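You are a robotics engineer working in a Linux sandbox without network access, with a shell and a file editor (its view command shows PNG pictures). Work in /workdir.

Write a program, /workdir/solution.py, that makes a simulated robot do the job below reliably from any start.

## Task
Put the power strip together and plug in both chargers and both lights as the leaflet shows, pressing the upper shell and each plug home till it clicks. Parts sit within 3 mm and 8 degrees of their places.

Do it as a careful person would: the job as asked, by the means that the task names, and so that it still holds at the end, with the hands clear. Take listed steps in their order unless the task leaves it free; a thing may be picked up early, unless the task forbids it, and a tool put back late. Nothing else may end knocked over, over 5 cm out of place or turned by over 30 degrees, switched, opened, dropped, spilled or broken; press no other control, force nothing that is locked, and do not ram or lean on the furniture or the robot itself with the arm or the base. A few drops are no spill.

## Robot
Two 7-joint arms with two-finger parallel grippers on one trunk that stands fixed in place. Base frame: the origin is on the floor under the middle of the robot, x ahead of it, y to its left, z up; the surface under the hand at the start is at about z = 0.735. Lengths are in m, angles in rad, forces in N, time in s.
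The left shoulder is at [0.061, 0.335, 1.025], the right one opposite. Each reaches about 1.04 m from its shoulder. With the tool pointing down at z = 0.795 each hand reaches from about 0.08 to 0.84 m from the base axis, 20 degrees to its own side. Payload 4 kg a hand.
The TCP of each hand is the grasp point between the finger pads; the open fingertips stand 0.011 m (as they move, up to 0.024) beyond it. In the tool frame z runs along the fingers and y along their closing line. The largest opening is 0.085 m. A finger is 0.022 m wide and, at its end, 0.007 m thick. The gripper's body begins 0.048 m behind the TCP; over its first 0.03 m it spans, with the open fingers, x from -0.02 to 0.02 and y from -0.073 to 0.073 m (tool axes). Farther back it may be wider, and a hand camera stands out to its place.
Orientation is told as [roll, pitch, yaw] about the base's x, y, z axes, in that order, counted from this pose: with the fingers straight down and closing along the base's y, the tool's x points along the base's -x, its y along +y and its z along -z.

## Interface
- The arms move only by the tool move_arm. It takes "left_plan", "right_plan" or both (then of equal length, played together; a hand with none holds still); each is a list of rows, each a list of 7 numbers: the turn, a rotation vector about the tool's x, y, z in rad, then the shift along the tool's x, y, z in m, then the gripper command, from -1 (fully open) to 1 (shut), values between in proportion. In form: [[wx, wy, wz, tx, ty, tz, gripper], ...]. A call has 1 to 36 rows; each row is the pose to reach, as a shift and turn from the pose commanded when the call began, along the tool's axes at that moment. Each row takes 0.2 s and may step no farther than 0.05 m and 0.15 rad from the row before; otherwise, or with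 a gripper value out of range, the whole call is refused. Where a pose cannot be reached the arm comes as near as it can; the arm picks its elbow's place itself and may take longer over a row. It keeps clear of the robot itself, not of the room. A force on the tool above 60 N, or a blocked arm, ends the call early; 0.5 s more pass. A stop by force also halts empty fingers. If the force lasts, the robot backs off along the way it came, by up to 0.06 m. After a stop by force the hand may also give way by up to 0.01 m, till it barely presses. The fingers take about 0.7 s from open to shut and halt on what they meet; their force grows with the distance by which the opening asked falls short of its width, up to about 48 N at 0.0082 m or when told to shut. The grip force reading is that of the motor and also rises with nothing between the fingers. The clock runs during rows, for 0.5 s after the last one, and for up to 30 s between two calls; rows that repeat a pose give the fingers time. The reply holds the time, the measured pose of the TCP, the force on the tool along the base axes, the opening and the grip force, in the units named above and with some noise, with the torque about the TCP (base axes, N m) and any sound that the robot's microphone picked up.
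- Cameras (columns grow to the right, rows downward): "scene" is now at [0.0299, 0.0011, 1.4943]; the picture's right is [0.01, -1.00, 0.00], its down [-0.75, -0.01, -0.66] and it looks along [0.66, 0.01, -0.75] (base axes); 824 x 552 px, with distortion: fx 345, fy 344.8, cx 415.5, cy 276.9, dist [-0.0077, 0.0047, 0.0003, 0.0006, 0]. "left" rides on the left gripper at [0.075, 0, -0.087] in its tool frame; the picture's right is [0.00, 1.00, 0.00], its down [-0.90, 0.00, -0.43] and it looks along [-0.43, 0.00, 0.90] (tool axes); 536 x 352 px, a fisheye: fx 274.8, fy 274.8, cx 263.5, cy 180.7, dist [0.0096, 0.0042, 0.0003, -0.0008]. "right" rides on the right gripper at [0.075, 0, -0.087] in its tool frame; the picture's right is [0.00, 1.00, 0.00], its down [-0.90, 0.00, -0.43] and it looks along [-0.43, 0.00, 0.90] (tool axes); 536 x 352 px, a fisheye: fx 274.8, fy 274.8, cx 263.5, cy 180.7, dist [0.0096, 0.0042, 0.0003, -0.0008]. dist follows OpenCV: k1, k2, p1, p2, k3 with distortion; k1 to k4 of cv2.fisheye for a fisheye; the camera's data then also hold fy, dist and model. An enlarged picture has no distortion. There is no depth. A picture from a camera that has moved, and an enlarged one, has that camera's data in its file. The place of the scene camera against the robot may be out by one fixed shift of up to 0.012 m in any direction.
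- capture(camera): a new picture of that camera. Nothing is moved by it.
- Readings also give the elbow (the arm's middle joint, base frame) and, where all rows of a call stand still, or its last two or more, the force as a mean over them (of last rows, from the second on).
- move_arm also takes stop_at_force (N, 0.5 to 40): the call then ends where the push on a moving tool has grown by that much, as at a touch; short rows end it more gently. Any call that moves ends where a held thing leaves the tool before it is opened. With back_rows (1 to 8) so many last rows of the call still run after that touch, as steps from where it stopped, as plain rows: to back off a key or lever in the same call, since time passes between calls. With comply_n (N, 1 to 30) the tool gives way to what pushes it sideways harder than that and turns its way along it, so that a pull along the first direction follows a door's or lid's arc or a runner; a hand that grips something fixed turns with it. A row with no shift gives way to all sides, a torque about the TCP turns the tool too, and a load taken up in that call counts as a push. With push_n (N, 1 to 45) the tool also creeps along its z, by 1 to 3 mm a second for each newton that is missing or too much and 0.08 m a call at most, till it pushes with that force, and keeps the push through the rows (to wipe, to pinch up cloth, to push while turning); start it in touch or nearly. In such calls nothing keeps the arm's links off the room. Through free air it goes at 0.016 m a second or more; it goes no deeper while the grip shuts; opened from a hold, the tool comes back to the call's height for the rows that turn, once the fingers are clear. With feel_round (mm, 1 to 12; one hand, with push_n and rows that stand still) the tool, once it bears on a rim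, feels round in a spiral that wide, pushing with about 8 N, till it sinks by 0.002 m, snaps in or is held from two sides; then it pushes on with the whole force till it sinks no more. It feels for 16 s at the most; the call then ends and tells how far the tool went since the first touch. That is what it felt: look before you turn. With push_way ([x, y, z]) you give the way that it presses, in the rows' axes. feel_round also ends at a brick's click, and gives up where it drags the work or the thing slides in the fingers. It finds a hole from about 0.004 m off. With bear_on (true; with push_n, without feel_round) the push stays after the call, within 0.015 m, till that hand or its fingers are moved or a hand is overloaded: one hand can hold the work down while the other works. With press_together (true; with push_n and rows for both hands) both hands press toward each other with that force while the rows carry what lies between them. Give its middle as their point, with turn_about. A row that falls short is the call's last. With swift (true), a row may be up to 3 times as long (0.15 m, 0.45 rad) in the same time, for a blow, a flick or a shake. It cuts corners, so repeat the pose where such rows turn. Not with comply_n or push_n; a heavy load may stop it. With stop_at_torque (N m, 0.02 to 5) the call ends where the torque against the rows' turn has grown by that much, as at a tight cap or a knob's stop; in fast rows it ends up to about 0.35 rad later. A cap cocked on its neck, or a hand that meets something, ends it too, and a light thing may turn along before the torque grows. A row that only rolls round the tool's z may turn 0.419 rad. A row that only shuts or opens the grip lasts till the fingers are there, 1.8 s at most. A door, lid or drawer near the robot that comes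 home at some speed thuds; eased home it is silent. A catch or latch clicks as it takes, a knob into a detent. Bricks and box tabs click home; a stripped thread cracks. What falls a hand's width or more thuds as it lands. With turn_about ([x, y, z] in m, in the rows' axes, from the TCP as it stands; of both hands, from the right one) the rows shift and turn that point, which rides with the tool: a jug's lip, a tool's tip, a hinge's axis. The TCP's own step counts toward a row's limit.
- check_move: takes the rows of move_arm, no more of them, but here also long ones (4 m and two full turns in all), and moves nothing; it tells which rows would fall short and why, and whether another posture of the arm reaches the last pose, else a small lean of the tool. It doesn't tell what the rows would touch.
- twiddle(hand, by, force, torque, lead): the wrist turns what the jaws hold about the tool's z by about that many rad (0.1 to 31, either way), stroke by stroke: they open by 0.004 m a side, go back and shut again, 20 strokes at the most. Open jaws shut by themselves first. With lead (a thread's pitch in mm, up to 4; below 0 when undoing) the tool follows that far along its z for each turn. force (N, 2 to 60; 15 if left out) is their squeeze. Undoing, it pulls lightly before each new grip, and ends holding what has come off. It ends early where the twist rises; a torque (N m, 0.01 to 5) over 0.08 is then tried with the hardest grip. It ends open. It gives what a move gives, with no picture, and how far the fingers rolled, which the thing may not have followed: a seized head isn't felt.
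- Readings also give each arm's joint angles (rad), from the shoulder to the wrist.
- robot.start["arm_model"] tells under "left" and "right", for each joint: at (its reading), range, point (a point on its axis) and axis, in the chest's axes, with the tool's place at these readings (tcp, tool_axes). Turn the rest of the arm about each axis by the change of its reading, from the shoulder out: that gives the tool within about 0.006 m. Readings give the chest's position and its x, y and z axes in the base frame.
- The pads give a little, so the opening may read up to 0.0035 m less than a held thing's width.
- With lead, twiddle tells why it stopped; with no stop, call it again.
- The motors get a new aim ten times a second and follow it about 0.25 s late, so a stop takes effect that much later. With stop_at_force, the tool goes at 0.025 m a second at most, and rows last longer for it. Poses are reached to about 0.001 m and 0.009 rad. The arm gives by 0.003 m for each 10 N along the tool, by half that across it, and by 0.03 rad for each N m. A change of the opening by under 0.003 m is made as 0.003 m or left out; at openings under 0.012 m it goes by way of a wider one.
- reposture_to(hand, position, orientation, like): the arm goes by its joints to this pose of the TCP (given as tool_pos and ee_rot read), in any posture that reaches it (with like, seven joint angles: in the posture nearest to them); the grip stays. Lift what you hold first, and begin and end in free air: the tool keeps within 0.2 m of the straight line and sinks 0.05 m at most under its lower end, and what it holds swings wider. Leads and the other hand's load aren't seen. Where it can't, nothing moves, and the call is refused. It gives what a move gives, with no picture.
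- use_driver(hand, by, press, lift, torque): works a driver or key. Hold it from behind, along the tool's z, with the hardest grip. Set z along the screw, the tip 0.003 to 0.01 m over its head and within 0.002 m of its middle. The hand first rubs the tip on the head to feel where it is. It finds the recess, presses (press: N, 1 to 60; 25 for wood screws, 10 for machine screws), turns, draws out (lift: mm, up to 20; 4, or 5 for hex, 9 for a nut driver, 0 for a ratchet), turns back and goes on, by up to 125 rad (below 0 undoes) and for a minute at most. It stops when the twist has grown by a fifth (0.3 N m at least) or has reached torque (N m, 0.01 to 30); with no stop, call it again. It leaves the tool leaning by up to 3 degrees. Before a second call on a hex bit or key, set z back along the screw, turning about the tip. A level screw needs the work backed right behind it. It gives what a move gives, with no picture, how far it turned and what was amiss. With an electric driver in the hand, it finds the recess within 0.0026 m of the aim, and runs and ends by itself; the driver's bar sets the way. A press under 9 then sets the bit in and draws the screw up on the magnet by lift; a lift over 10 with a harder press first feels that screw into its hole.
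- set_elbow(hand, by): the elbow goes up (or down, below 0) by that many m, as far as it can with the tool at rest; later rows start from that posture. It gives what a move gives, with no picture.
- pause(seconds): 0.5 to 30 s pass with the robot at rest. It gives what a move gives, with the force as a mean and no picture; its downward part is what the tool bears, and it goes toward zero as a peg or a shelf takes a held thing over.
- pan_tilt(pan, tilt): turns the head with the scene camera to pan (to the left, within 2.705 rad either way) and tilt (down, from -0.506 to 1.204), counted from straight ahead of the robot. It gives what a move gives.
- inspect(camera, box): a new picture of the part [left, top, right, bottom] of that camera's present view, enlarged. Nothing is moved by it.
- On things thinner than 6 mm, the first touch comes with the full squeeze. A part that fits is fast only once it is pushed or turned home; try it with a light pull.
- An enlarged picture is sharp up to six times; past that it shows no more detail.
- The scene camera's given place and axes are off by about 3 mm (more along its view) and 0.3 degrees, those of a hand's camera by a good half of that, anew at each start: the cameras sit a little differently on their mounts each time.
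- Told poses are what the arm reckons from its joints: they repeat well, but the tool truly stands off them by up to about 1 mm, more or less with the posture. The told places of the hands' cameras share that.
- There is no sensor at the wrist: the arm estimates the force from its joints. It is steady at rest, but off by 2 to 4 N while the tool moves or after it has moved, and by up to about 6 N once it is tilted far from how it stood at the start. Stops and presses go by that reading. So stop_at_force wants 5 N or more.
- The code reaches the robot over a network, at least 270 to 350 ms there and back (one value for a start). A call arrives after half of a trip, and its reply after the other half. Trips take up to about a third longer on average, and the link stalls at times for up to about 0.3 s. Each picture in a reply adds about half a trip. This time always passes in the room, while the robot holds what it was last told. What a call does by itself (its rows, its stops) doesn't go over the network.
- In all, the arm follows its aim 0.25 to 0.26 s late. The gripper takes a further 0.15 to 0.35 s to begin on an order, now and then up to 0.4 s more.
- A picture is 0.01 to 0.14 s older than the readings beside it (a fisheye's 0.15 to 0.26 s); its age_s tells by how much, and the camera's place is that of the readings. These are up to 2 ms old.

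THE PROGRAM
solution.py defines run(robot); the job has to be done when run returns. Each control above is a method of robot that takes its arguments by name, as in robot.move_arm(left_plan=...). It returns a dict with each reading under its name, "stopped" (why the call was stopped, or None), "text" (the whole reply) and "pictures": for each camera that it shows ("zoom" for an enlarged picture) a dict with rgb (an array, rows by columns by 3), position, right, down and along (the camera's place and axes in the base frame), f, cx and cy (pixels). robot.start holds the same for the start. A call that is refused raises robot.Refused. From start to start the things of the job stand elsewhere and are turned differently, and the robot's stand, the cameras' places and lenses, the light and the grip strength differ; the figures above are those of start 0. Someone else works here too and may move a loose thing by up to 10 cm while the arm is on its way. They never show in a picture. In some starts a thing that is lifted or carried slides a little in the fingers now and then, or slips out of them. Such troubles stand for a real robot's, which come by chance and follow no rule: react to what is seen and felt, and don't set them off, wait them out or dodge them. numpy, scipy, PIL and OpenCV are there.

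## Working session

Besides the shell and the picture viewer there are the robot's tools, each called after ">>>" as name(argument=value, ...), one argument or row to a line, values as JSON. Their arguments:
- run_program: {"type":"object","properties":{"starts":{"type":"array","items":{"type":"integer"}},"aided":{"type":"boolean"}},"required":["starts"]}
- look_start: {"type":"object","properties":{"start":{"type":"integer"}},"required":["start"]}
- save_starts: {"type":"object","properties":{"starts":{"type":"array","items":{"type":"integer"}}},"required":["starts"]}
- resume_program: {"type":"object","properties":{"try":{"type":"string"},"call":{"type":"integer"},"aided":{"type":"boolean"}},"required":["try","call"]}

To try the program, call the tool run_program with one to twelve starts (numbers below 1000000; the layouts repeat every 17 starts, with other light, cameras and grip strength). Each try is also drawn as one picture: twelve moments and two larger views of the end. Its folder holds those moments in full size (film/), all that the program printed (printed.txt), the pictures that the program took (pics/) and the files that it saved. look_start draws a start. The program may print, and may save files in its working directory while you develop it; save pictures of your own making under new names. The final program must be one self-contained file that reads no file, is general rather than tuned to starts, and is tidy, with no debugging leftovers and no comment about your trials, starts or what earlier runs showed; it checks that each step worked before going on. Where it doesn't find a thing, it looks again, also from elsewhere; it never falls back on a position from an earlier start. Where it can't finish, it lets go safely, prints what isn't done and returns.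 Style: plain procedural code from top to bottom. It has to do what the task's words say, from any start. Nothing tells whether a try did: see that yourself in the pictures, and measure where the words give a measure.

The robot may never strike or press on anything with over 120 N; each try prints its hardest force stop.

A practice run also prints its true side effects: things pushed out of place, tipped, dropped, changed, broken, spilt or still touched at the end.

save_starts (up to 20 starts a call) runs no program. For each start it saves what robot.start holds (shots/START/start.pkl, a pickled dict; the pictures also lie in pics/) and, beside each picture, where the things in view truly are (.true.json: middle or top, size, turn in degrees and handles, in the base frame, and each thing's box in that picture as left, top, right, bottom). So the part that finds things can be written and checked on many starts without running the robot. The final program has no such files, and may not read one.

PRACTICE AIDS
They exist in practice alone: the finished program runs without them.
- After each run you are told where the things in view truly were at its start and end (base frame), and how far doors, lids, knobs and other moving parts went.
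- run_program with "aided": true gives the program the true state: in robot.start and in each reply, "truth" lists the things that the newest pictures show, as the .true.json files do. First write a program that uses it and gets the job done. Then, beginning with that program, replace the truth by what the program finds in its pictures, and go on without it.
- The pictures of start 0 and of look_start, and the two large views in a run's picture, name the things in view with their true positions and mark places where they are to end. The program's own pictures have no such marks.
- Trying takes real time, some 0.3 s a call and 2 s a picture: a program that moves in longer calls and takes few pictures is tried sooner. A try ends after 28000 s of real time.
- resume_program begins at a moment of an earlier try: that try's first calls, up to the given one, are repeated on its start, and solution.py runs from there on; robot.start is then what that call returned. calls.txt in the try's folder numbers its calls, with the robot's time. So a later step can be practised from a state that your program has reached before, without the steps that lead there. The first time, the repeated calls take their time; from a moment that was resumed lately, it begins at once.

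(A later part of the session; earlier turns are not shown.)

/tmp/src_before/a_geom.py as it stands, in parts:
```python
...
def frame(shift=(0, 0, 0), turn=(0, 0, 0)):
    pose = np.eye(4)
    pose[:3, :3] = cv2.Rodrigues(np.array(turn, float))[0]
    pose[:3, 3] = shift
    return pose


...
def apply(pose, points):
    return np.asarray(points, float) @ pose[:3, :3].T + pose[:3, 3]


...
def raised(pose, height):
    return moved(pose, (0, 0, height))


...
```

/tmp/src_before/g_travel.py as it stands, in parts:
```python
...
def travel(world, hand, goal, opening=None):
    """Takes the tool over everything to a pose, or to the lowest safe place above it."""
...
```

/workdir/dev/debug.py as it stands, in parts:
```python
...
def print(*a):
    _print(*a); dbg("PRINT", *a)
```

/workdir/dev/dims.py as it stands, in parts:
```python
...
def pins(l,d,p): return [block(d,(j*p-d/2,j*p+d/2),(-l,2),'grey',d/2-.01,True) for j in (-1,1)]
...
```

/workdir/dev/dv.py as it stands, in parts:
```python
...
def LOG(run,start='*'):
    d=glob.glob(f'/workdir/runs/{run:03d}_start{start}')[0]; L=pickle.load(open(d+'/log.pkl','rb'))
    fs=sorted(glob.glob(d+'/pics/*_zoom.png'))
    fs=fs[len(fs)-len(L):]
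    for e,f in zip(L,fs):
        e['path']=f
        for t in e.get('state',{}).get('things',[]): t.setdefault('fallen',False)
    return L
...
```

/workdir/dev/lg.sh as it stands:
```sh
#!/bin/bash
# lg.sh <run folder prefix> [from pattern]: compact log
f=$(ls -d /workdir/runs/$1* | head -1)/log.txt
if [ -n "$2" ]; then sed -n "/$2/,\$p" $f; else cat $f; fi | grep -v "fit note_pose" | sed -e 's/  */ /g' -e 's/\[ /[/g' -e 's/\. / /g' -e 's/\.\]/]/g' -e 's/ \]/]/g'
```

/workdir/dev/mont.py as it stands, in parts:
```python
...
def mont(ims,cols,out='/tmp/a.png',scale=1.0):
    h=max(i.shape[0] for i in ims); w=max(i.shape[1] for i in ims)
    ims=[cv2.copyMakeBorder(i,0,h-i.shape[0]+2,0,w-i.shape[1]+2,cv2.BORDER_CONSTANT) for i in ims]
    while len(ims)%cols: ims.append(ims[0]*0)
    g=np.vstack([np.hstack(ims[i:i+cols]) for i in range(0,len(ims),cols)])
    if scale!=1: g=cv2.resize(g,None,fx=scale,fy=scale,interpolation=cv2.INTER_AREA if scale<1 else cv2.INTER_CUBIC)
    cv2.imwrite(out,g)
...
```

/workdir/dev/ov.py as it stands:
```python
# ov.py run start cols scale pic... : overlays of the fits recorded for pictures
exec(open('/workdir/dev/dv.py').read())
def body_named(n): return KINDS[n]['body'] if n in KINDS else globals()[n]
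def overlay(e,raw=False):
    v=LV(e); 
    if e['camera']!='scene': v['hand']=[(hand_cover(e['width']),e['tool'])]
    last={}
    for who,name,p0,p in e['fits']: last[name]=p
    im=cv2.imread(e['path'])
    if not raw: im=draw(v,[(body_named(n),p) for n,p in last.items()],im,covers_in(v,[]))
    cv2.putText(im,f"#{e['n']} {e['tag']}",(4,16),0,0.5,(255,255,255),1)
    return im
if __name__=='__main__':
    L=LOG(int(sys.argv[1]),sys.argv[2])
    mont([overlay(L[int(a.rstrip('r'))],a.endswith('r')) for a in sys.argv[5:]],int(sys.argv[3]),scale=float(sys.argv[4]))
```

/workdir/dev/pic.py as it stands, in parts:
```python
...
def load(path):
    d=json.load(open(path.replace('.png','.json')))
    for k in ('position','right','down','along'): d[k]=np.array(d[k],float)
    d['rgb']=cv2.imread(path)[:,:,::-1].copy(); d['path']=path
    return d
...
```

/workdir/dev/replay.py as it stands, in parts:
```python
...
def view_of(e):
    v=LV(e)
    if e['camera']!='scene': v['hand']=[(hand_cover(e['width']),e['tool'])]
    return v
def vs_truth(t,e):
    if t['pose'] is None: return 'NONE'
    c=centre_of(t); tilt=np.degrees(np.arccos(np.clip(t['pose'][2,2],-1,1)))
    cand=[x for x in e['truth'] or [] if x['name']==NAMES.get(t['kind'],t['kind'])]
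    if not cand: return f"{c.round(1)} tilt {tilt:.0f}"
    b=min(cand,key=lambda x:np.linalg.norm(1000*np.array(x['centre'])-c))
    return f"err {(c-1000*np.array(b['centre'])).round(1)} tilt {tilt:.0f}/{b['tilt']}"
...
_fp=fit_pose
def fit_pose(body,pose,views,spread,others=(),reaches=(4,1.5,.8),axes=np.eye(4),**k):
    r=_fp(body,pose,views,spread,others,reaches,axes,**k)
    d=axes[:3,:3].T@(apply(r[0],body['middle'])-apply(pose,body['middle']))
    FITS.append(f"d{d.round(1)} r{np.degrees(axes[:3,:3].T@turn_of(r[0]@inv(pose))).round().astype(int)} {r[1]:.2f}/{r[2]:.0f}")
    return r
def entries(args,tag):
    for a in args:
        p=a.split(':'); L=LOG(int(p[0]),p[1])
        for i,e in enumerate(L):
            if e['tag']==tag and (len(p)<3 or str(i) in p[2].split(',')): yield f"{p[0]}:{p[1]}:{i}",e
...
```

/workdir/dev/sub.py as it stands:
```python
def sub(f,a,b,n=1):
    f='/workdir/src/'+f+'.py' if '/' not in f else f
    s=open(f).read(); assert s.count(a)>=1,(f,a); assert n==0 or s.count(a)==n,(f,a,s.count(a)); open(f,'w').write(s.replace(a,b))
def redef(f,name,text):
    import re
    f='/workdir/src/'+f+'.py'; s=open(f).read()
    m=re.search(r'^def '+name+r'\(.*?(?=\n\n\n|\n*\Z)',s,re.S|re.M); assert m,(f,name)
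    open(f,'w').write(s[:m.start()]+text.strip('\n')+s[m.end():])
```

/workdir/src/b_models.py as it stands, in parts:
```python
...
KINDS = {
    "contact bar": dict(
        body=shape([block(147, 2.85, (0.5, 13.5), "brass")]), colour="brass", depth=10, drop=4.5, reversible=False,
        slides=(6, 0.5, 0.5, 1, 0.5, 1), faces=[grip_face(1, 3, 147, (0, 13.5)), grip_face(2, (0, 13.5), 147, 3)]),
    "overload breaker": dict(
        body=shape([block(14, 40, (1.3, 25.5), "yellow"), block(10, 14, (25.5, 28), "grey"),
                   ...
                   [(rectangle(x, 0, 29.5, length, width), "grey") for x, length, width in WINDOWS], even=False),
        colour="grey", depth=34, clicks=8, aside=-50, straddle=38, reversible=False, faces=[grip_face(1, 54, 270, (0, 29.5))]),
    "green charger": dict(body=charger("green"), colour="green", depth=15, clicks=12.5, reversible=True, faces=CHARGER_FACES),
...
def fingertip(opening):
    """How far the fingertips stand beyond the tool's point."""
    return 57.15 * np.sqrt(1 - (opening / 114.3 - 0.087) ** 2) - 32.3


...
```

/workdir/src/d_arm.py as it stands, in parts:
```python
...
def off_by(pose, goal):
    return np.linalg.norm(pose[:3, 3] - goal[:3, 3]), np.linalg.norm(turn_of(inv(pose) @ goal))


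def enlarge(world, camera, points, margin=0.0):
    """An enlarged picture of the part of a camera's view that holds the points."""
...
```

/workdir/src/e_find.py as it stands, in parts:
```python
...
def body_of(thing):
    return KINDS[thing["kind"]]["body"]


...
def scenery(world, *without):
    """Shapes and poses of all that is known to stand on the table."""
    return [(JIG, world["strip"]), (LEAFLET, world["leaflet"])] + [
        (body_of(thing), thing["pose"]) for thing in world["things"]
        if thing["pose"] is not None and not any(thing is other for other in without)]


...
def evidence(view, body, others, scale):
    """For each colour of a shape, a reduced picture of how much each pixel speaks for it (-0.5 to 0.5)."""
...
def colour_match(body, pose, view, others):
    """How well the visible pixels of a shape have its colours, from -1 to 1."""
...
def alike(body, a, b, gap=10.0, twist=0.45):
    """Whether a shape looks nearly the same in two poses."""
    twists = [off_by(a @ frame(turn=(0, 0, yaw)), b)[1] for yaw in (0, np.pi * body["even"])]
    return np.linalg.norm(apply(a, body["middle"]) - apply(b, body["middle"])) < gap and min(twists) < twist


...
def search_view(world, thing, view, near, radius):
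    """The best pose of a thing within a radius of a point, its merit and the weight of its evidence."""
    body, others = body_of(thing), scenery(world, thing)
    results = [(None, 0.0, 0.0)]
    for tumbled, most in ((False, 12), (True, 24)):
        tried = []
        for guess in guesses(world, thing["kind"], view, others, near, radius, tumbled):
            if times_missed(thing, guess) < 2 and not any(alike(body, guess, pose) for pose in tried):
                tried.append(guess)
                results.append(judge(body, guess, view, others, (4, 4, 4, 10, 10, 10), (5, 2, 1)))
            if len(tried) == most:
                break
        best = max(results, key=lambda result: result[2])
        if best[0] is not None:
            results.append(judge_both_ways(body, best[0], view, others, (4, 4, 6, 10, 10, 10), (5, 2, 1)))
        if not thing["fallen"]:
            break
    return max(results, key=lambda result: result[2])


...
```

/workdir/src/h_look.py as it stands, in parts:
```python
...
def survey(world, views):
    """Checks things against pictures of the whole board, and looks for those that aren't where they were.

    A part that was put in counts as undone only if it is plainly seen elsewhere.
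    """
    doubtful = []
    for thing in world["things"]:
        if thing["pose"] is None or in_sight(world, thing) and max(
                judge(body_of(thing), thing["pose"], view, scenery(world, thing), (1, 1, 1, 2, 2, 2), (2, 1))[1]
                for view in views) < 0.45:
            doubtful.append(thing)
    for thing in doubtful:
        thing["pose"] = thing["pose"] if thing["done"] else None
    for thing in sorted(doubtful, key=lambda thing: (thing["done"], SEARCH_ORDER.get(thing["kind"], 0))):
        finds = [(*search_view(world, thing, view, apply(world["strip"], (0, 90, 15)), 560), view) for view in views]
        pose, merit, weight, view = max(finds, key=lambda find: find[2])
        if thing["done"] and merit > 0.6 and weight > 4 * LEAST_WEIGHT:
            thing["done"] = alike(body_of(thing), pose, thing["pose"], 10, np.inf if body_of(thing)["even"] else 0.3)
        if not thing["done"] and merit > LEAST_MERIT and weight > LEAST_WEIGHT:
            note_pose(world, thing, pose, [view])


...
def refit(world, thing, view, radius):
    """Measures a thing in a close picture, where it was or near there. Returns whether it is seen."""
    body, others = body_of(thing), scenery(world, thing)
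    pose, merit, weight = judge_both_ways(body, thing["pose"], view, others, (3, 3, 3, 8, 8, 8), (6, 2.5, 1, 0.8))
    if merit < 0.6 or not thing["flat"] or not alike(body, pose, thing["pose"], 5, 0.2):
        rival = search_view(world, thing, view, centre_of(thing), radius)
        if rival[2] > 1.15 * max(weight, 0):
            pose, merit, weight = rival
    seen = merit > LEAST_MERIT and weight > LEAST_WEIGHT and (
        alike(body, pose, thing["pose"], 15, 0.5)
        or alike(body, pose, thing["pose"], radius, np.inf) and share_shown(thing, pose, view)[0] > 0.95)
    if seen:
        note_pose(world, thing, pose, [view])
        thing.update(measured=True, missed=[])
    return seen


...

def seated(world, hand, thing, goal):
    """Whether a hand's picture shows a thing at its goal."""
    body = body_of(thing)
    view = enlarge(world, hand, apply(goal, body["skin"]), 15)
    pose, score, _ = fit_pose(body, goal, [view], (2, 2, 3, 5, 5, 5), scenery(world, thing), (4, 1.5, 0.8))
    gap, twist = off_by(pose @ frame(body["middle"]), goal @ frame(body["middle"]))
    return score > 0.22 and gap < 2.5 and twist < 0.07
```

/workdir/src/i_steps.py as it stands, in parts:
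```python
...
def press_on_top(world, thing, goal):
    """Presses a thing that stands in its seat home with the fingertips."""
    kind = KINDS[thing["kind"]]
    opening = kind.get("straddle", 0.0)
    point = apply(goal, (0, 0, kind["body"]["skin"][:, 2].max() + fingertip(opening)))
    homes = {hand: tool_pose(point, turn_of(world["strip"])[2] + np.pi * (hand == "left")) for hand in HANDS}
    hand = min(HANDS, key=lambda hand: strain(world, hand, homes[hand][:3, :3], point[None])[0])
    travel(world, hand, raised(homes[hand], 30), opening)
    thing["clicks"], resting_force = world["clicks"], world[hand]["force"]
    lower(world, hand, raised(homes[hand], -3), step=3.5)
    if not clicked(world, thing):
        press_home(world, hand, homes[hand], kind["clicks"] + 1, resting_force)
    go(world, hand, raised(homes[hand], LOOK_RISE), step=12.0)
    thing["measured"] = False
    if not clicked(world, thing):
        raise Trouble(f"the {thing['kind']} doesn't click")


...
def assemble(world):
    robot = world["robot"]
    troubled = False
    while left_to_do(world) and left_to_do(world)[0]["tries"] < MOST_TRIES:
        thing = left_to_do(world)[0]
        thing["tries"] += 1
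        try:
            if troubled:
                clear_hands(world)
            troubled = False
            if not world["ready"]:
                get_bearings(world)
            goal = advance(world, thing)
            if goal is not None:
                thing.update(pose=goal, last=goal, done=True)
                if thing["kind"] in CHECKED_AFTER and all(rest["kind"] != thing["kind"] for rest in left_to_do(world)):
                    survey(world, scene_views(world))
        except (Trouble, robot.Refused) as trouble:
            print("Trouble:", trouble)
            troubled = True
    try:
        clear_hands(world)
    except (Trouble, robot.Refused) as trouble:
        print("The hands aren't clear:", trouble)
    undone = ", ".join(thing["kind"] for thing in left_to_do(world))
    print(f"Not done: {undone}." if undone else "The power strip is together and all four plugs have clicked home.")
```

View /tmp/a.png

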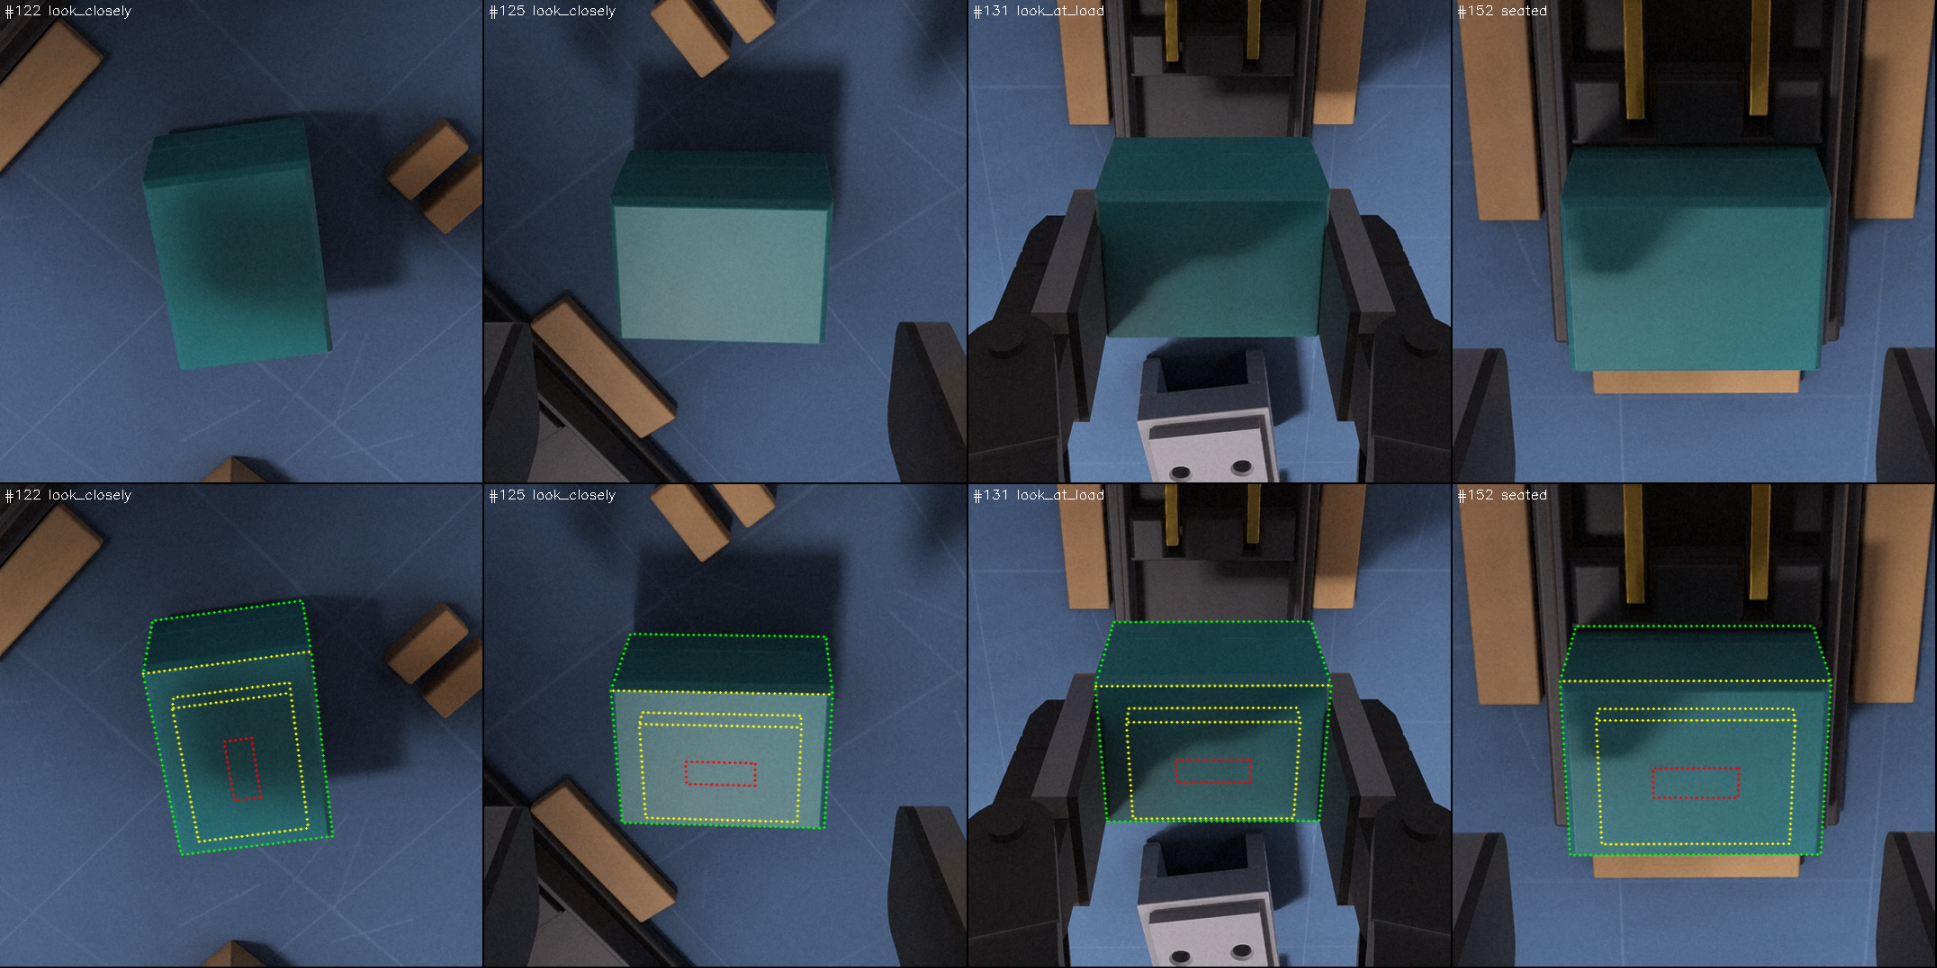

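```bash
cd /workdir && nproc && cat > dev/t_flip.py <<'EOF'
# t_flip.py : scores of the right pose and of the same head over heels, in close pictures
exec(open('/workdir/dev/replay.py').read().split("if __name__")[0])
from multiprocessing import Pool
def one(arg):
    out=[]
    for name,e in entries([arg],'look_closely'):
        if not e['fits']: continue
        w=e['state']; v=view_of(e)
        who,kind,p0,p1=e['fits'][0]
        t=min([t for t in w['things'] if t['kind']==kind and t['pose'] is not None],key=lambda t:off_by(t['pose'],p0)[0])
        body,others=body_of(t),scenery(w,t); middle=body['solids'][0]['middle']
        res=[]; pose=t['pose']
        for k in range(2):
            pose,edges,support=_fp(body,pose,[v],(3,3,3,8,8,8),others,(6,2.5,1,.8))
            col=max(0,0.2+0.8*colour_match(body,pose,v,others)); t2=dict(t,pose=pose)
            res.append((edges,support,col,pose[2,2],vs_truth(t2,e)))
            pose=pose@frame(middle,(np.pi,0,0))@frame(-middle)
        out.append((name,kind,res))
    return out
if __name__=='__main__':
    args=[f"{int(os.path.basename(d)[:3])}:{d.split('start')[1]}" for d in sorted(glob.glob('/workdir/runs/01[78]_start*'))]
    with Pool(4) as p: R=sum(p.map(one,args),[])
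    pickle.dump(R,open('/tmp/flip.pkl','wb'))
EOF
time python3 dev/t_flip.py && python3 - <<'EOF'
import pickle,numpy as np
R=pickle.load(open('/tmp/flip.pkl','rb'))
import collections
by=collections.defaultdict(list)
for n,k,r in R: by[k].append((n,r))
for k,v in by.items():
    rat=np.array([[r[1][0]/max(r[0][0],1e-3), r[1][1]*r[1][2]/max(r[0][1]*r[0][2],1e-3)] for n,r in v])
    print(k,len(v),'edge ratio',np.percentile(rat[:,0],[10,50,90,100]).round(2),'weight ratio',np.percentile(rat[:,1],[10,50,90,100]).round(2))
    for (n,r),q in zip(v,rat):
        if k!='contact bar' and np.sqrt(q[0])*q[1]>0.85: print('    ',n,' | '.join('%.2f %.0f %.2f up%.1f %s'%x for x in r))
EOF
```

```text
2
contact bar 38 edge ratio [1.   1.   1.   1.11] weight ratio [0.99 1.   1.07 1.19]
overload breaker 25 edge ratio [1.2  1.23 1.32 1.77] weight ratio [0.56 0.6  0.87 0.91]
     18:35:20 0.42 59 0.77 up1.0 err [-0.5  0.1  1.1] tilt 1/0 | 0.74 61 0.68 up-1.0 err [-0.4  0.3 -6.6] tilt 180/0
     18:36:20 0.48 84 0.84 up0.6 err [-0.1 -0.5  0.9] tilt 54/55 | 0.63 83 0.75 up-0.6 err [-0.1  5.5 -3.4] tilt 126/55
     18:36:21 0.56 91 0.81 up0.6 err [ 0.5 -0.4  0.8] tilt 55/55 | 0.74 87 0.65 up-0.6 err [ 0.5  5.5 -3.4] tilt 125/55
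     18:37:21 0.38 61 0.72 up1.0 err [0.6 0.3 0.9] tilt 1/0 | 0.50 62 0.62 up-1.0 err [ 0.5  0.3 -6.2] tilt 180/0
     18:37:22 0.52 83 0.76 up1.0 err [0.5 0.4 1.3] tilt 0/0 | 0.70 85 0.65 up-1.0 err [ 0.5  0.4 -6. ] tilt 180/0
rocker module 32 edge ratio [0.82 1.08 1.09 1.26] weight ratio [0.42 0.44 0.97 1.76]
     18:34:28 0.29 32 0.88 up-0.1 err [0.1 1.9 0.6] tilt 97/90 | 0.30 31 0.84 up-0.0 err [-3.5  8.7 -0.7] tilt 93/90
     18:35:25 0.36 38 0.95 up-0.0 err [ 0.1  0.2 -1.1] tilt 92/90 | 0.39 47 0.87 up0.1 err [ 2.2 -9.6 -0.4] tilt 82/90
     18:35:26 0.34 38 0.54 up0.0 err [ 1.6 -5.9 -0.7] tilt 89/90 | 0.43 48 0.76 up-0.0 err [-0.2  2.  -0.9] tilt 91/90
     18:38:27 0.43 48 0.97 up-0.2 err [-0.1  0.6 -1.5] tilt 104/102 | 0.39 48 0.89 up0.2 err [ 0.2 -8.2  0.5] tilt 81/102
     18:38:30 0.40 46 0.94 up0.0 err [-0.2  0.7 -0.5] tilt 90/90 | 0.40 51 0.84 up0.0 err [-0.2 -8.7 -0.4] tilt 89/90
     18:39:25 0.40 45 0.93 up-0.0 err [-0.1  0.5 -0.8] tilt 92/90 | 0.39 47 0.87 up0.1 err [ 0.9 -9.3 -0.2] tilt 82/90
charging module 24 edge ratio [1.22 1.24 1.38 1.86] weight ratio [0.66 0.68 0.7  1.45]
     18:34:36 0.27 44 0.93 up1.0 err [ 0.8 -0.4  1.7] tilt 4/180 | 0.49 56 0.93 up-1.0 err [ 0.5 -0.3 -2.3] tilt 176/180
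     18:34:37 0.25 37 0.94 up1.0 err [-0.9 -1.6  1.1] tilt 5/180 | 0.46 54 0.93 up-1.0 err [-0.7 -1.4 -3.1] tilt 175/180
socket insert 82 edge ratio [0.52 0.58 0.69 2.44] weight ratio [0.21 0.26 0.33 3.53]
     18:36:42 0.19 43 0.83 up1.0 err [ 0.3 -3.4 -0.1] tilt 4/180 | 0.47 128 0.95 up-1.0 err [-0.3 -0.2 -0.8] tilt 179/180
     18:37:39 0.18 39 0.88 up1.0 err [ 4.4  1.8 -6. ] tilt 4/180 | 0.39 127 0.94 up-1.0 err [ 0.2  1.2 -1.8] tilt 180/180
upper shell 44 edge ratio [0.93 1.04 1.56 9.7 ] weight ratio [0.25 0.35 0.93 2.39]
     17:26:86 0.22 64 0.88 up1.0 err [  3.1  26.6 -14.4] tilt 1/1 | 0.34 87 0.84 up-1.0 err [  7.3  25.5 -11.4] tilt 178/1
     17:26:87 0.38 197 0.60 up1.0 err [  2.6  27.8 -13. ] tilt 1/1 | 0.57 212 0.70 up-1.0 err [  2.6  27.6 -12.9] tilt 179/1
     17:26:112 0.28 144 0.81 up1.0 err [0.9 0.8 3.1] tilt 2/39 | 0.42 125 0.75 up-1.0 err [1.2 1.  3.6] tilt 177/39
     17:26:113 0.28 143 0.63 up1.0 err [2.8 2.3 0.1] tilt 8/44 | 0.42 136 0.80 up-1.0 err [2.8 2.4 0.1] tilt 171/44
     17:26:114 0.28 144 0.81 up1.0 err [1.5 1.1 0.8] tilt 2/44 | 0.42 127 0.77 up-1.0 err [0.9 1.3 0.7] tilt 178/44
     17:26:115 0.27 136 0.81 up1.0 err [3.  0.7 1.7] tilt 4/42 | 0.42 127 0.76 up-1.0 err [ 3.2 -2.3  1.5] tilt 176/42
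     17:26:116 0.21 66 0.72 up1.0 err [4.2 0.7 2.5] tilt 4/46 | 0.44 141 0.81 up-1.0 err [ 4.  -0.9 -1.3] tilt 171/46
     17:26:117 0.27 137 0.77 up1.0 err [ 1.2  1.8 -0.8] tilt 2/46 | 0.42 126 0.80 up-1.0 err [ 1.3 -0.5 -1. ] tilt 177/46
green charger 37 edge ratio [0.73 0.82 0.9  1.29] weight ratio [0.59 0.68 0.81 1.05]
     18:36:67 0.52 71 0.86 up-0.0 err [-0.4 -1.1 -2. ] tilt 91/90 | 0.52 72 0.88 up0.0 err [-7.4 12.3 -2.6] tilt 89/90
pink charger 36 edge ratio [0.74 0.82 0.94 1.14] weight ratio [ 0.61  0.72  0.83 11.39]
     17:23:54 0.24 15 0.82 up-0.1 err [-6.2  7.2 -1.5] tilt 96/75 | 0.27 25 0.76 up0.1 err [-5.8 -8.8  6.9] tilt 83/75
     18:38:83 0.18 0 0.57 up0.7 err [0.2 0.2 3.8] tilt 43/115 | 0.19 5 0.60 up-0.7 err [-8.2 -6.2 15.4] tilt 135/115
night light 37 edge ratio [0.41 0.6  0.68 5.4 ] weight ratio [0.   0.   0.05 0.09]
stick lamp 20 edge ratio [0.38 0.65 0.71 1.28] weight ratio [0.   0.   0.   0.02]
real	0m35.477s
user	1m6.302s
sys	0m2.917s
```

```bash
cd /workdir && grep -h "fit seated" runs/01[78]*/log.txt | sed -e 's/.*fit seated //' -e 's/ d \[.*sc/ sc/' | awk '{k=$1" "$2; s=$4; if(!(k in n)){mn[k]=9}; n[k]++; a[k]=a[k]" "s} END{for(k in n) print k, a[k]}'; for s in 35 36; do echo == $s; dev/lg.sh 018_start$s | grep -B9 -A1 "PRINT Trouble" | grep -v "^--" | awk '/INJECT/{skip=1} {buf[NR]=$0} /PRINT Trouble/ && !/practice/{for(i=NR-9;i<=NR;i++) print buf[i]; print ""}' | cut -c1-160; done
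```

```text
charging module  0.47 0.47 0.45 0.45 0.47 0.47 0.47 0.46 0.47 0.47 0.47 0.47 0.28 0.45 0.45 0.48 0.48 0.46
overload breaker  0.42 0.46 0.44 0.45 0.41 0.45 0.42 0.43 0.46 0.42 0.44 0.44 0.42 0.61 0.50 0.46 0.43
socket insert  0.38 0.40 0.37 0.38 0.39 0.37 0.36 0.34 0.35 0.39 0.37 0.37 0.38 0.40 0.39 0.41 0.43 0.37 0.37 0.40 0.35 0.37 0.36 0.34 0.39 0.37 0.35 0.39 0.40 0.35 0.41 0.40 0.37 0.39 0.36 0.34 0.35 0.39 0.35 0.36 0.38 0.30 0.36 0.38 0.37 0.38 0.39 0.36 0.37 0.38 0.39 0.37 0.36
rocker module  0.46 0.47 0.47 0.42 0.44 0.45 0.45 0.46 0.48 0.46 0.47 0.46 0.24 0.35 0.47 0.37 0.34
contact bar  0.74 0.72 0.73 0.71 0.76 0.69 0.76 0.73 0.71 0.70 0.75 0.74 0.69 0.67 0.69 0.67 0.75 0.73 0.71 0.71 0.71 0.73 0.68 0.68 0.74 0.74 0.71 0.68 0.73 0.70 0.74 0.71 0.73 0.73 0.74 0.72
== 35
 LOOK night light True [751.5 -149.7 770.9] tilt 128 /128 err [0.5 -0.7 0.9] 5.6s
 #316 t678 r [760.1 -163 831.1] e [0.3 0.5 0.6] [4 3 -2] F [1 -1 2] w43.5 0N 
 #317 t681 r [759.6 -163.8 798.5] e [-0.2 -0.3 -0.5] [-3 4 -3] F [0 0 0] w43.5 0N 8.0 
 #318 t682 r [759.8 -163.2 799.3] e [0 0.3 0.3] [-3 1 -2] F [0 1 2] w37.6 32N 
 #319 t684 r [759.7 -163.5 846.6] e [-0.1 0 0.4] [-5 2 -1] F [0 0 -1] w37.6 32N 
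 #320 t689 r [576.1 -166.2 846.2] e [0.1 -0.2 -0] [2 3 4] F [-1 1 0] w37.6 32N 
 #321 pic 83 right f 886 look_at_load
 fit look_at_load night light d [0.2 -1 1] deg [-0 -0.3 0.3] sc 0.14 sup -7
 fit look_at_load night light d [5.1 -1 -1.9] deg [-0.1 -3.9 0.3] sc 0.16 sup -2
PRINT Trouble: the night light isn't seen in the fingers

 #330 t747 r [747 -129.4 844.3] e [0.1 -0.2 -0.1] [1 4 1] F [0 -2 1] w36.9 0N 
 #331 pic 85 right f 686 look_closely
 fit judge night light d [0.7 -0.2 -0.5] deg [-0.1 -0.7 0.2] sc 0.45 sup 47
 fit judge night light d [2.4 -1.9 -1] deg [0.6 -1.4 1.8] sc 0.21 sup 9
 LOOK night light True [749 -149.5 770.9] tilt 128 /128 err [1 -1.5 0.9] 4.8s
 #332 t754 r [747.4 -129.6 830.2] e [0.3 -0.3 -0.2] [-3 -6 -3] F [1 -2 1] w36.9 0N 
 #333 t756 r [747.4 -129.4 798.9] e [0.3 -0.1 0] [-3 -5 -4] F [0 -2 2] w36.9 0N 8.0 
 #334 t757 r [747.7 -130.4 799.7] e [0.6 -1.1 0.8] [-3 -4 7] F [0 -4 5] w33.3 37N 
 #335 t758 r [747 -129.6 798.9] e [-0.1 -0.3 0] [-7 4 5] F [-1 -3 3] w36.9 0N 
PRINT Trouble: the fingers didn't close squarely on the night light

== 36
 fit arm_error JIG d [-0.1 -0.6 0.4] deg [-0.1 -0.1 -0.2] sc 0.46 sup 284
 #168 t376 l [609.7 85.5 838.9] e [-0.1 -0.7 -0.3] [4 1 3] F [0 -1 -1] w40.1 30N 
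 #169 t380 l [609.8 86.3 800.7] e [-0 0.1 -0.2] [2 1 3] F [-1 -1 0] w40.1 30N 8.0 
 #170 t383 l [610.6 86.3 782.3] e [0.8 0.1 2.4] [0 1 3] F [-2 -1 4] w40.1 30N 8.0 
 #171 t385 l [610.8 86.4 782.3] e [1 0.2 2.4] [0 1 2] F [-1 -2 -1] w47.5 0N 
 #172 t387 l [610.1 86.9 826.9] e [0.3 0.7 -0.4] [0 1 3] F [0 -1 -1] w47.5 0N 
 #173 pic 48 left f 1127 seated
 fit seated socket insert d [0.6 -0.9 -0.9] deg [-4.9 -0.3 -0] sc 0.30 sup 59
 SEATED False
PRINT Trouble: the socket insert isn't home
```

```bash
cd /workdir && cat > /tmp/m.py <<'EOF'
exec(open('/workdir/dev/ov.py').read().split("if __name__")[0])
ims=[]
for run,st,pics in ((18,'35',[82,83,84,85]),(18,'36',[46,48,49])):
    L=LOG(run,st); ims+=[overlay(L[p]) for p in pics]
L=LOG(18,'34')
ims+=[overlay(e) for e in L if e['tag']=='seated' and e['fits'][0][1]=='rocker module']
mont(ims,4,scale=0.9)
EOF
python3 /tmp/m.py; dev/lg.sh 018_start35 | grep -A45 "#305 " | cut -c1-140 | grep -v "^ #.* t[0-9]" | head -30;  dev/lg.sh 018_start36 | grep -A25 "#173 " | cut -c1-140
```

```text
INJECT night light 3/24 [740 -137 837]
PRINT Trouble: the night light was dropped for practice
== night light (call 308)
 #309 pic 79 scene f 1339 scene_views
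 #310 pic 80 scene f 1230 scene_views
 SURVEY night light [750.9 -148.6 771.5] tilt 138 /128 err [-0.1 0.4 1.5] 
 SURVEYED 4.5s
 #312 pic 81 right f 1060 look_closely
 fit judge night light d [0.3 -1.1 -0.5] deg [-2.6 10.5 -2.6] sc 0.49 sup 70
 fit judge night light d [0 -0.2 -0.7] deg [0.3 -0.6 -0.2] sc 0.31 sup 19
 LOOK night light True [751.3 -149.8 771] tilt 127 /128 err [0.3 -0.8 1] 4.0s
 PLAN night light r STAGE worth -8.1 w36/43 tip [-2 0 2] pick yaw -153 lean 35H r690 place yaw -225 lean 25L r615 8.2s
 #315 pic 82 right f 1047 look_closely
 fit judge night light d [0.2 0.1 -0.1] deg [-0.2 -0.2 0.6] sc 0.55 sup 64
 fit judge night light d [-0.2 0 -0.5] deg [0.3 0.8 -0.2] sc 0.31 sup 14
 LOOK night light True [751.5 -149.7 770.9] tilt 128 /128 err [0.5 -0.7 0.9] 5.6s
 #321 pic 83 right f 886 look_at_load
 fit look_at_load night light d [0.2 -1 1] deg [-0 -0.3 0.3] sc 0.14 sup -7
 fit look_at_load night light d [5.1 -1 -1.9] deg [-0.1 -3.9 0.3] sc 0.16 sup -2
PRINT Trouble: the night light isn't seen in the fingers
== night light (call 326)
 #328 pic 84 right f 1042 look_closely
 fit judge night light d [-3.4 -0.1 0.4] deg [6.3 0.9 5.7] sc 0.48 sup 69
 fit judge night light d [-0 -0.2 -0.6] deg [0.6 -0.5 -0.2] sc 0.31 sup 19
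 LOOK night light True [748.4 -149.3 771.4] tilt 128 /128 err [0.4 -1.3 1.4] 3.8s
 PLAN night light r STAGE worth -8.4 w30/37 tip [0 -6 1] pick yaw -11 lean 48L r694 place yaw -90 lean 10H r518 30.4s
 #331 pic 85 right f 686 look_closely
 fit judge night light d [0.7 -0.2 -0.5] deg [-0.1 -0.7 0.2] sc 0.45 sup 47
 fit judge night light d [2.4 -1.9 -1] deg [0.6 -1.4 1.8] sc 0.21 sup 9
 #173 pic 48 left f 1127 seated
 fit seated socket insert d [0.6 -0.9 -0.9] deg [-4.9 -0.3 -0] sc 0.30 sup 59
 SEATED False
PRINT Trouble: the socket insert isn't home
 #174 t391 l [380.5 481 999.4] e [0.5 1 -0.6] [-2 -2 0] F [1 -3 -1] w47.5 0N 
== socket insert (call 174)
 #175 t395 l [606 71.4 845.3] e [0.2 0.3 -0.9] [0 0 -2] F [1 -1 0] w85.2 0N 
 #176 pic 49 left f 934 look_closely
 fit judge socket insert d [-0.4 0.4 0.4] deg [-0.4 0.6 0] sc 0.39 sup 147
 fit judge socket insert d [-0 0.1 -0.3] deg [0.7 1.7 0.4] sc 0.24 sup 56
 LOOK socket insert True [610.7 76.2 763.1] tilt 0 /0 err [-0.3 0.2 0.1] 1.2s
== socket insert (call 176)
 PLAN socket insert l worth 0.9 w40/54 tip [0 0 11] pick yaw 84 lean 0 r706 place yaw 90 lean 0 r634 1.4s
 #178 t401 l [749.4 199.3 823.1] e [0.1 -0.7 -0.1] [2 0 -1] F [1 -2 1] w54.5 0N 
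 #179 pic 50 left f 948 look_closely
 fit judge socket insert d [0.8 0.2 -0.3] deg [-0.3 0.1 0] sc 0.45 sup 140
 fit judge socket insert d [1.2 0.9 -2.3] deg [1.9 0.6 0.4] sc 0.25 sup 44
 LOOK socket insert True [750.1 200.2 759.3] tilt 0 /0 err [0.1 0.2 0.3] flat 0.3s
 #180 t403 l [750.3 199.3 809.5] e [0.2 -0.9 -0] [2 0 -2] F [0 -1 2] w54.5 0N 
 #181 t405 l [749.6 199.5 777.3] e [-0.5 -0.7 -0.7] [2 2 -2] F [1 -2 1] w54.5 0N 8.0 
 #182 t407 l [749.8 199.3 777.7] e [-0.3 -0.9 -0.3] [2 0 -3] F [1 -2 1] w40.1 29N 
 #183 t408 l [749.8 199.6 820.3] e [-0.3 -0.6 -1.3] [2 2 -2] F [1 -3 0] w40.1 30N 
 #184 t411 l [609.9 26 822] e [-0 -0.8 0.4] [-4 1 -2] F [3 -1 -1] w40.1 30N 
 #185 pic 51 left f 732 look_at_load
 fit look_at_load socket insert d [0.4 -0.2 -0.1] deg [0.4 0.2 -0.2] sc 0.37 sup 98
 fit look_at_load socket insert d [0.4 -0.2 -0.1] deg [0.4 0.2 -0.2] sc 0.37 sup 98
```

View /tmp/a.png

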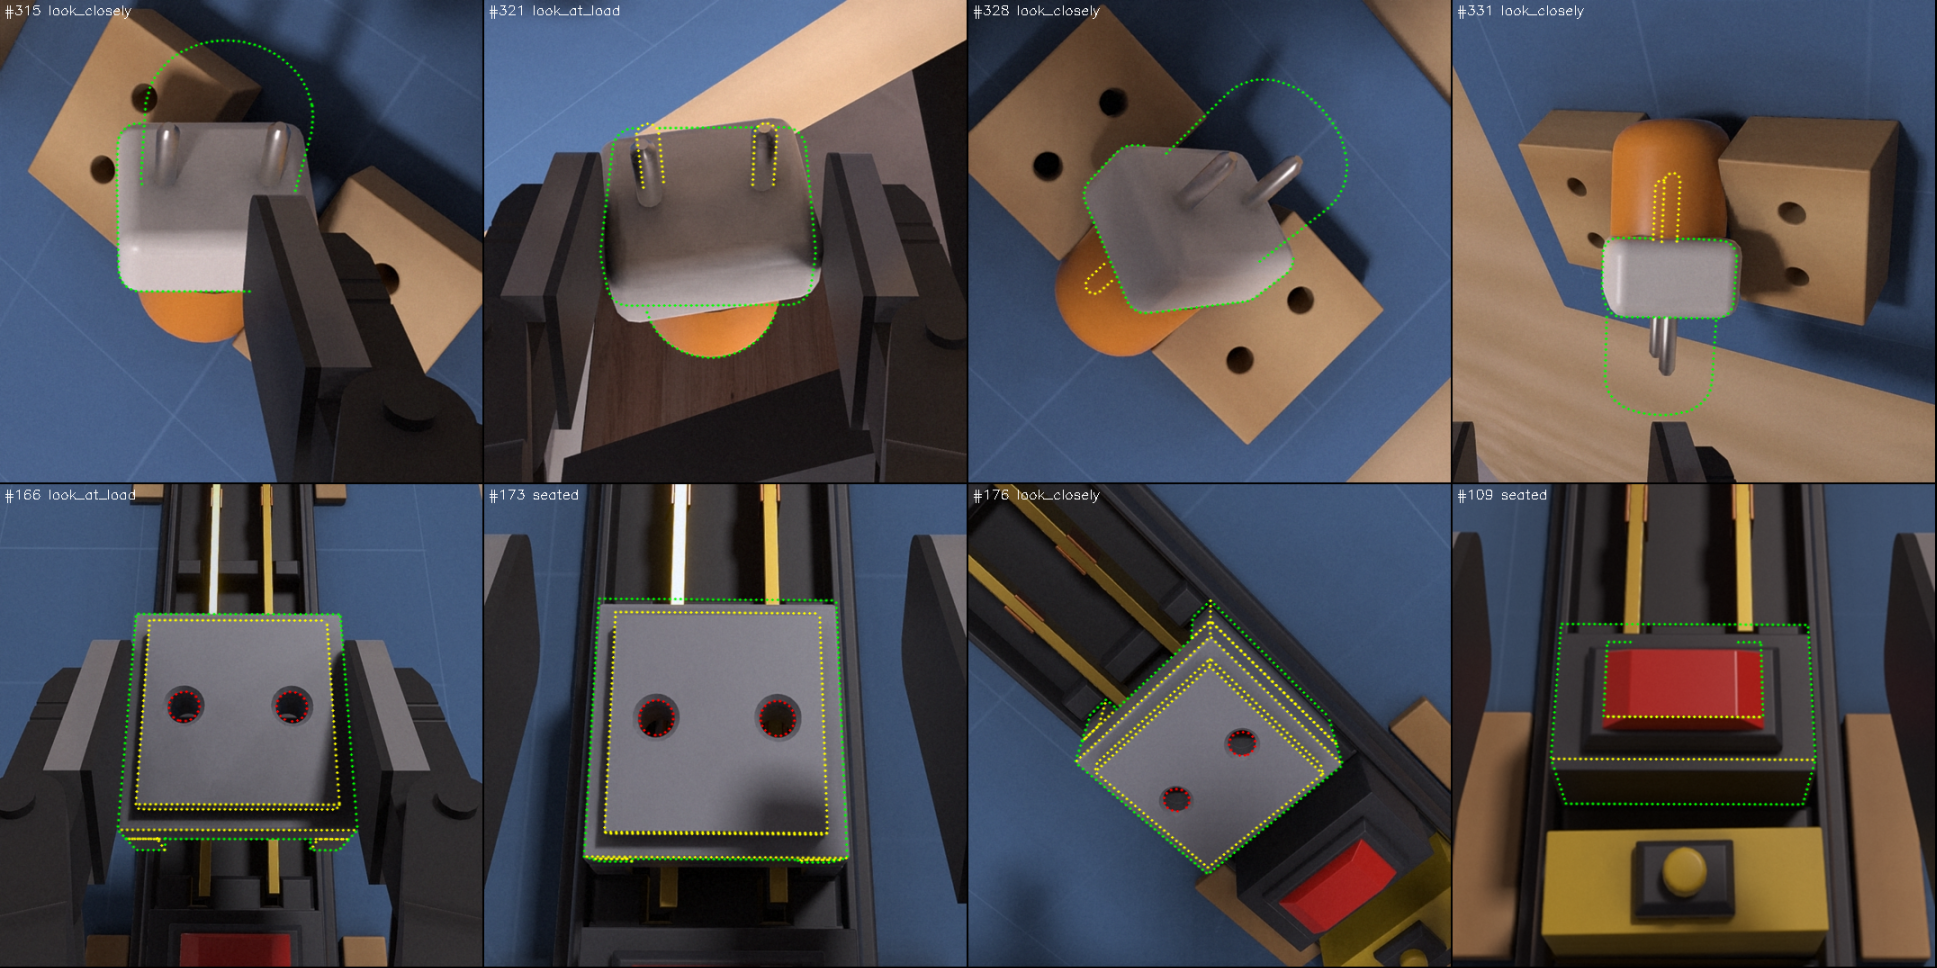

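```bash
cd /workdir && cat > /tmp/e.py <<'EOF'
exec(open('/workdir/dev/sub.py').read())
redef('e_find','judge','''
def judge(thing, pose, view, others, spread, reaches=(4, 1.5, 0.8)):
    """The fitted pose, its merit (about 1 if true, under 0.5 if false) and the weight of its evidence.

    Upright poses weigh more, unless the thing has fallen and is seen from close by.
    """
    pose, edges, support = fit_pose(body_of(thing), pose, [view], spread, others, reaches)
    colours = max(0.0, 0.2 + 0.8 * colour_match(body_of(thing), pose, view, others))
    upright = 0.03 if thing["fallen"] and view["hand"] else 0.3
    return pose, np.sqrt(2.2 * edges * colours), support * colours * (1 + upright * pose[2, 2])
''')
redef('e_find','judge_both_ways','''
def judge_both_ways(thing, pose, view, others, spread, reaches):
    """The better of a pose and the same turned head over heels, which may differ by no more than the pins."""
    middle = body_of(thing)["solids"][0]["middle"]
    first = judge(thing, pose, view, others, spread, reaches)
    second = judge(thing, first[0] @ frame(middle, (np.pi, 0, 0)) @ frame(-middle), view, others, spread, reaches)
    return second if second[2] > 1.1 * max(first[2], 0) else first
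''')
sub('e_find','judge(body, guess,','judge(thing, guess,')
sub('e_find','judge_both_ways(body, best','judge_both_ways(thing, best')
sub('h_look','judge(body_of(thing), thing["pose"]','judge(thing, thing["pose"]')
sub('h_look','judge_both_ways(body, thing["pose"]','judge_both_ways(thing, thing["pose"]')
redef('h_look','seated','''
def seated(world, hand, thing, goal):
    """Whether a hand's picture shows a thing at its goal, the right way up."""
    body = body_of(thing)
    view = enlarge(world, hand, apply(goal, body["skin"]), 15)
    pose, merit, _ = judge_both_ways(thing, goal, view, scenery(world, thing), (2, 2, 3, 5, 5, 5), (4, 1.5, 0.8))
    return merit > 0.55 and alike(body, pose, goal, 2.5, 0.07)
''')
sub('b_models','straddle=38','press_at=-12')
sub('i_steps','''    """Presses a thing that stands in its seat home with the fingertips."""
    kind = KINDS[thing["kind"]]
    opening = kind.get("straddle", 0.0)
    point = apply(goal, (0, 0, kind["body"]["skin"][:, 2].max() + fingertip(opening)))''','''    """Presses a thing that stands in its seat home with the tips of the shut fingers."""
    kind = KINDS[thing["kind"]]
    point = apply(goal, (kind.get("press_at", 0), 0, kind["body"]["skin"][:, 2].max() + fingertip(0)))''')
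sub('i_steps','travel(world, hand, raised(homes[hand], 30), opening)','travel(world, hand, raised(homes[hand], 30), 0.0)')
sub('i_steps','thing.update(pose=goal, last=goal, done=True)','thing.update(pose=goal, last=goal, done=True, fallen=False)')
EOF
python3 /tmp/e.py; grep -n "judge" dev/*.py | cut -c1-140 | head; cat > dev/t_seat.py <<'EOF'
# t_seat.py : the seated check on all logged pictures
exec(open('/workdir/dev/replay.py').read().split("if __name__")[0])
import collections
args=[f"{int(os.path.basename(d)[:3])}:{d.split('start')[1]}" for d in sorted(glob.glob('/workdir/runs/01[78]_start*'))]
by=collections.defaultdict(list)
for name,e in entries(args,'seated'):
    w=e['state']; v=view_of(e); who,kind,goal,_=e['fits'][0]
    t=min([t for t in w['things'] if t['kind']==kind and t['pose'] is not None],key=lambda t:off_by(t['pose'],goal)[0])
    for fallen in (False,True):
        t['fallen']=fallen
        pose,merit,_=judge_both_ways(t,goal,v,scenery(w,t),(2,2,3,5,5,5),(4,1.5,.8))
        ok=alike(body_of(t),pose,goal,2.5,.07)
        if not ok or merit<.65: print(name,kind,fallen,round(merit,2),np.round(off_by(pose,goal),2))
    by[kind].append(merit)
for k,v in by.items(): print(k,np.percentile(v,[0,10,50]).round(2))
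EOF
python3 dev/t_seat.py; python3 dev/replay.py look_closely 18:34:36,37 18:36:42 18:37:39,21,22 18:35:20
```

```text
17:23:42 socket insert False 0.9 [2.67 0.01]
17:23:42 socket insert True 0.9 [2.67 0.01]
18:34:32 rocker module False 0.5 [2.25 0.01]
18:34:32 rocker module True 0.5 [2.25 0.01]
18:34:44 charging module True 1.09 [29.04  3.14]
18:35:30 rocker module False 0.47 [0.79 0.01]
18:35:30 rocker module True 0.47 [0.79 0.01]
18:36:48 socket insert False 0.79 [2.48 0.09]
18:36:48 socket insert True 0.79 [2.48 0.09]
18:38:37 rocker module False 0.51 [2.24 0.01]
18:38:37 rocker module True 0.51 [2.24 0.01]
18:39:30 rocker module False 0.53 [0.51 0.02]
18:39:30 rocker module True 0.53 [0.51 0.02]
contact bar [0.94 0.97 1.05]
overload breaker [0.77 0.78 0.81]
rocker module [0.47 0.51 0.93]
charging module [0.92 0.93 0.94]
socket insert [0.79 0.85 0.9 ]
18:34:36 charging module err [0.1 0.2 -1.1] tilt 180/180 True 44 fits 4.0s
18:34:37 charging module err [-0.1 -0.4 -1.1] tilt 180/180 True 44 fits 3.9s
18:36:42 socket insert err [-0.2 -0.1 -0.8] tilt 180/180 True 44 fits 5.1s
18:37:21 overload breaker err [0.6 0.2 1. ] tilt 0/0 True 8 fits 0.5s
18:37:22 overload breaker err [0.5 0.4 1.1] tilt 0/0 True 8 fits 0.5s
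18:37:39 socket insert err [0.2 1. -1.2] tilt 180/180 True 44 fits 5.1s
18:35:20 overload breaker err [-0.3 0.4 0.5] tilt 0/0 False 44 fits 3.7s
```

```bash
cd /workdir && sed -i 's/return merit > 0.55 and alike/return merit > 0.45 and alike/' src/h_look.py && grep -H "Trouble" runs/01[2-8]*/printed.txt runs/009*/printed.txt runs/01[01]*/printed.txt 2>/dev/null | grep -v "practice" | cut -c1-170 | uniq -c | head -60; ls runs | tr '\n' ' '
```

```text
     12 runs/014_start2/printed.txt:Trouble: there is no way to grip the pink charger
      2 runs/014_start6/printed.txt:Trouble: the green charger isn't where it was
      1 runs/014_start6/printed.txt:Trouble: the fingers didn't close squarely on the green charger
      2 runs/014_start6/printed.txt:Trouble: the green charger isn't where it was
      6 runs/014_start6/printed.txt:Trouble: the fingers didn't close squarely on the green charger
      1 runs/014_start6/printed.txt:Trouble: the fingers met something on the way to the green charger
      1 runs/014_start8/printed.txt:Trouble: the contact bar slipped out of the fingers
      1 runs/017_start18/printed.txt:Trouble: the socket insert slipped out of the fingers
      1 runs/017_start21/printed.txt:Trouble: the upper shell isn't where it was
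      1 runs/017_start26/printed.txt:Trouble: there is no way to grip the upper shell
      1 runs/017_start26/printed.txt:Trouble: the upper shell doesn't go into its seat
      1 runs/017_start26/printed.txt:Trouble: there is no way to grip the upper shell
      4 runs/017_start26/printed.txt:Trouble: the fingers didn't close squarely on the upper shell
      1 runs/018_start34/printed.txt:Trouble: the socket insert isn't where it was
      1 runs/018_start34/printed.txt:Trouble: the upper shell isn't home
      3 runs/018_start34/printed.txt:Trouble: the right hand was stopped: stopped in row 3 (right hand): the held thing left the tool; the commanded pose is now the measured one
      1 runs/018_start34/printed.txt:Trouble: the upper shell doesn't click
      1 runs/018_start34/printed.txt:Trouble: the right hand was stopped: stopped in row 3 (right hand): the held thing left the tool; the commanded pose is now the measured one
      2 runs/018_start34/printed.txt:Trouble: the upper shell doesn't click
      1 runs/018_start35/printed.txt:Trouble: the night light isn't seen in the fingers
      1 runs/018_start35/printed.txt:Trouble: the fingers didn't close squarely on the night light
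      1 runs/018_start36/printed.txt:Trouble: the socket insert isn't home
002_start8 003_start5 004_start8 005_start13 006_start7 007_start0 007_start1 007_start2 007_start3 007_start4 007_start5 007_start6 007_start7 007_start8 008_start10 008_start11 008_start12 008_start13 008_start14 008_start15 008_start16 008_start9 009_start0 010_start0 011_start0 012_start0 013_start0 013_start8 014_start13 014_start16 014_start2 014_start3 014_start6 014_start8 015_start2 016_start2 017_start18 017_start19 017_start21 017_start22 017_start23 017_start24 017_start26 017_start27 017_start28 017_start29 017_start31 017_start32 018_start34 018_start35 018_start36 018_start37 018_start38 018_start39 
```

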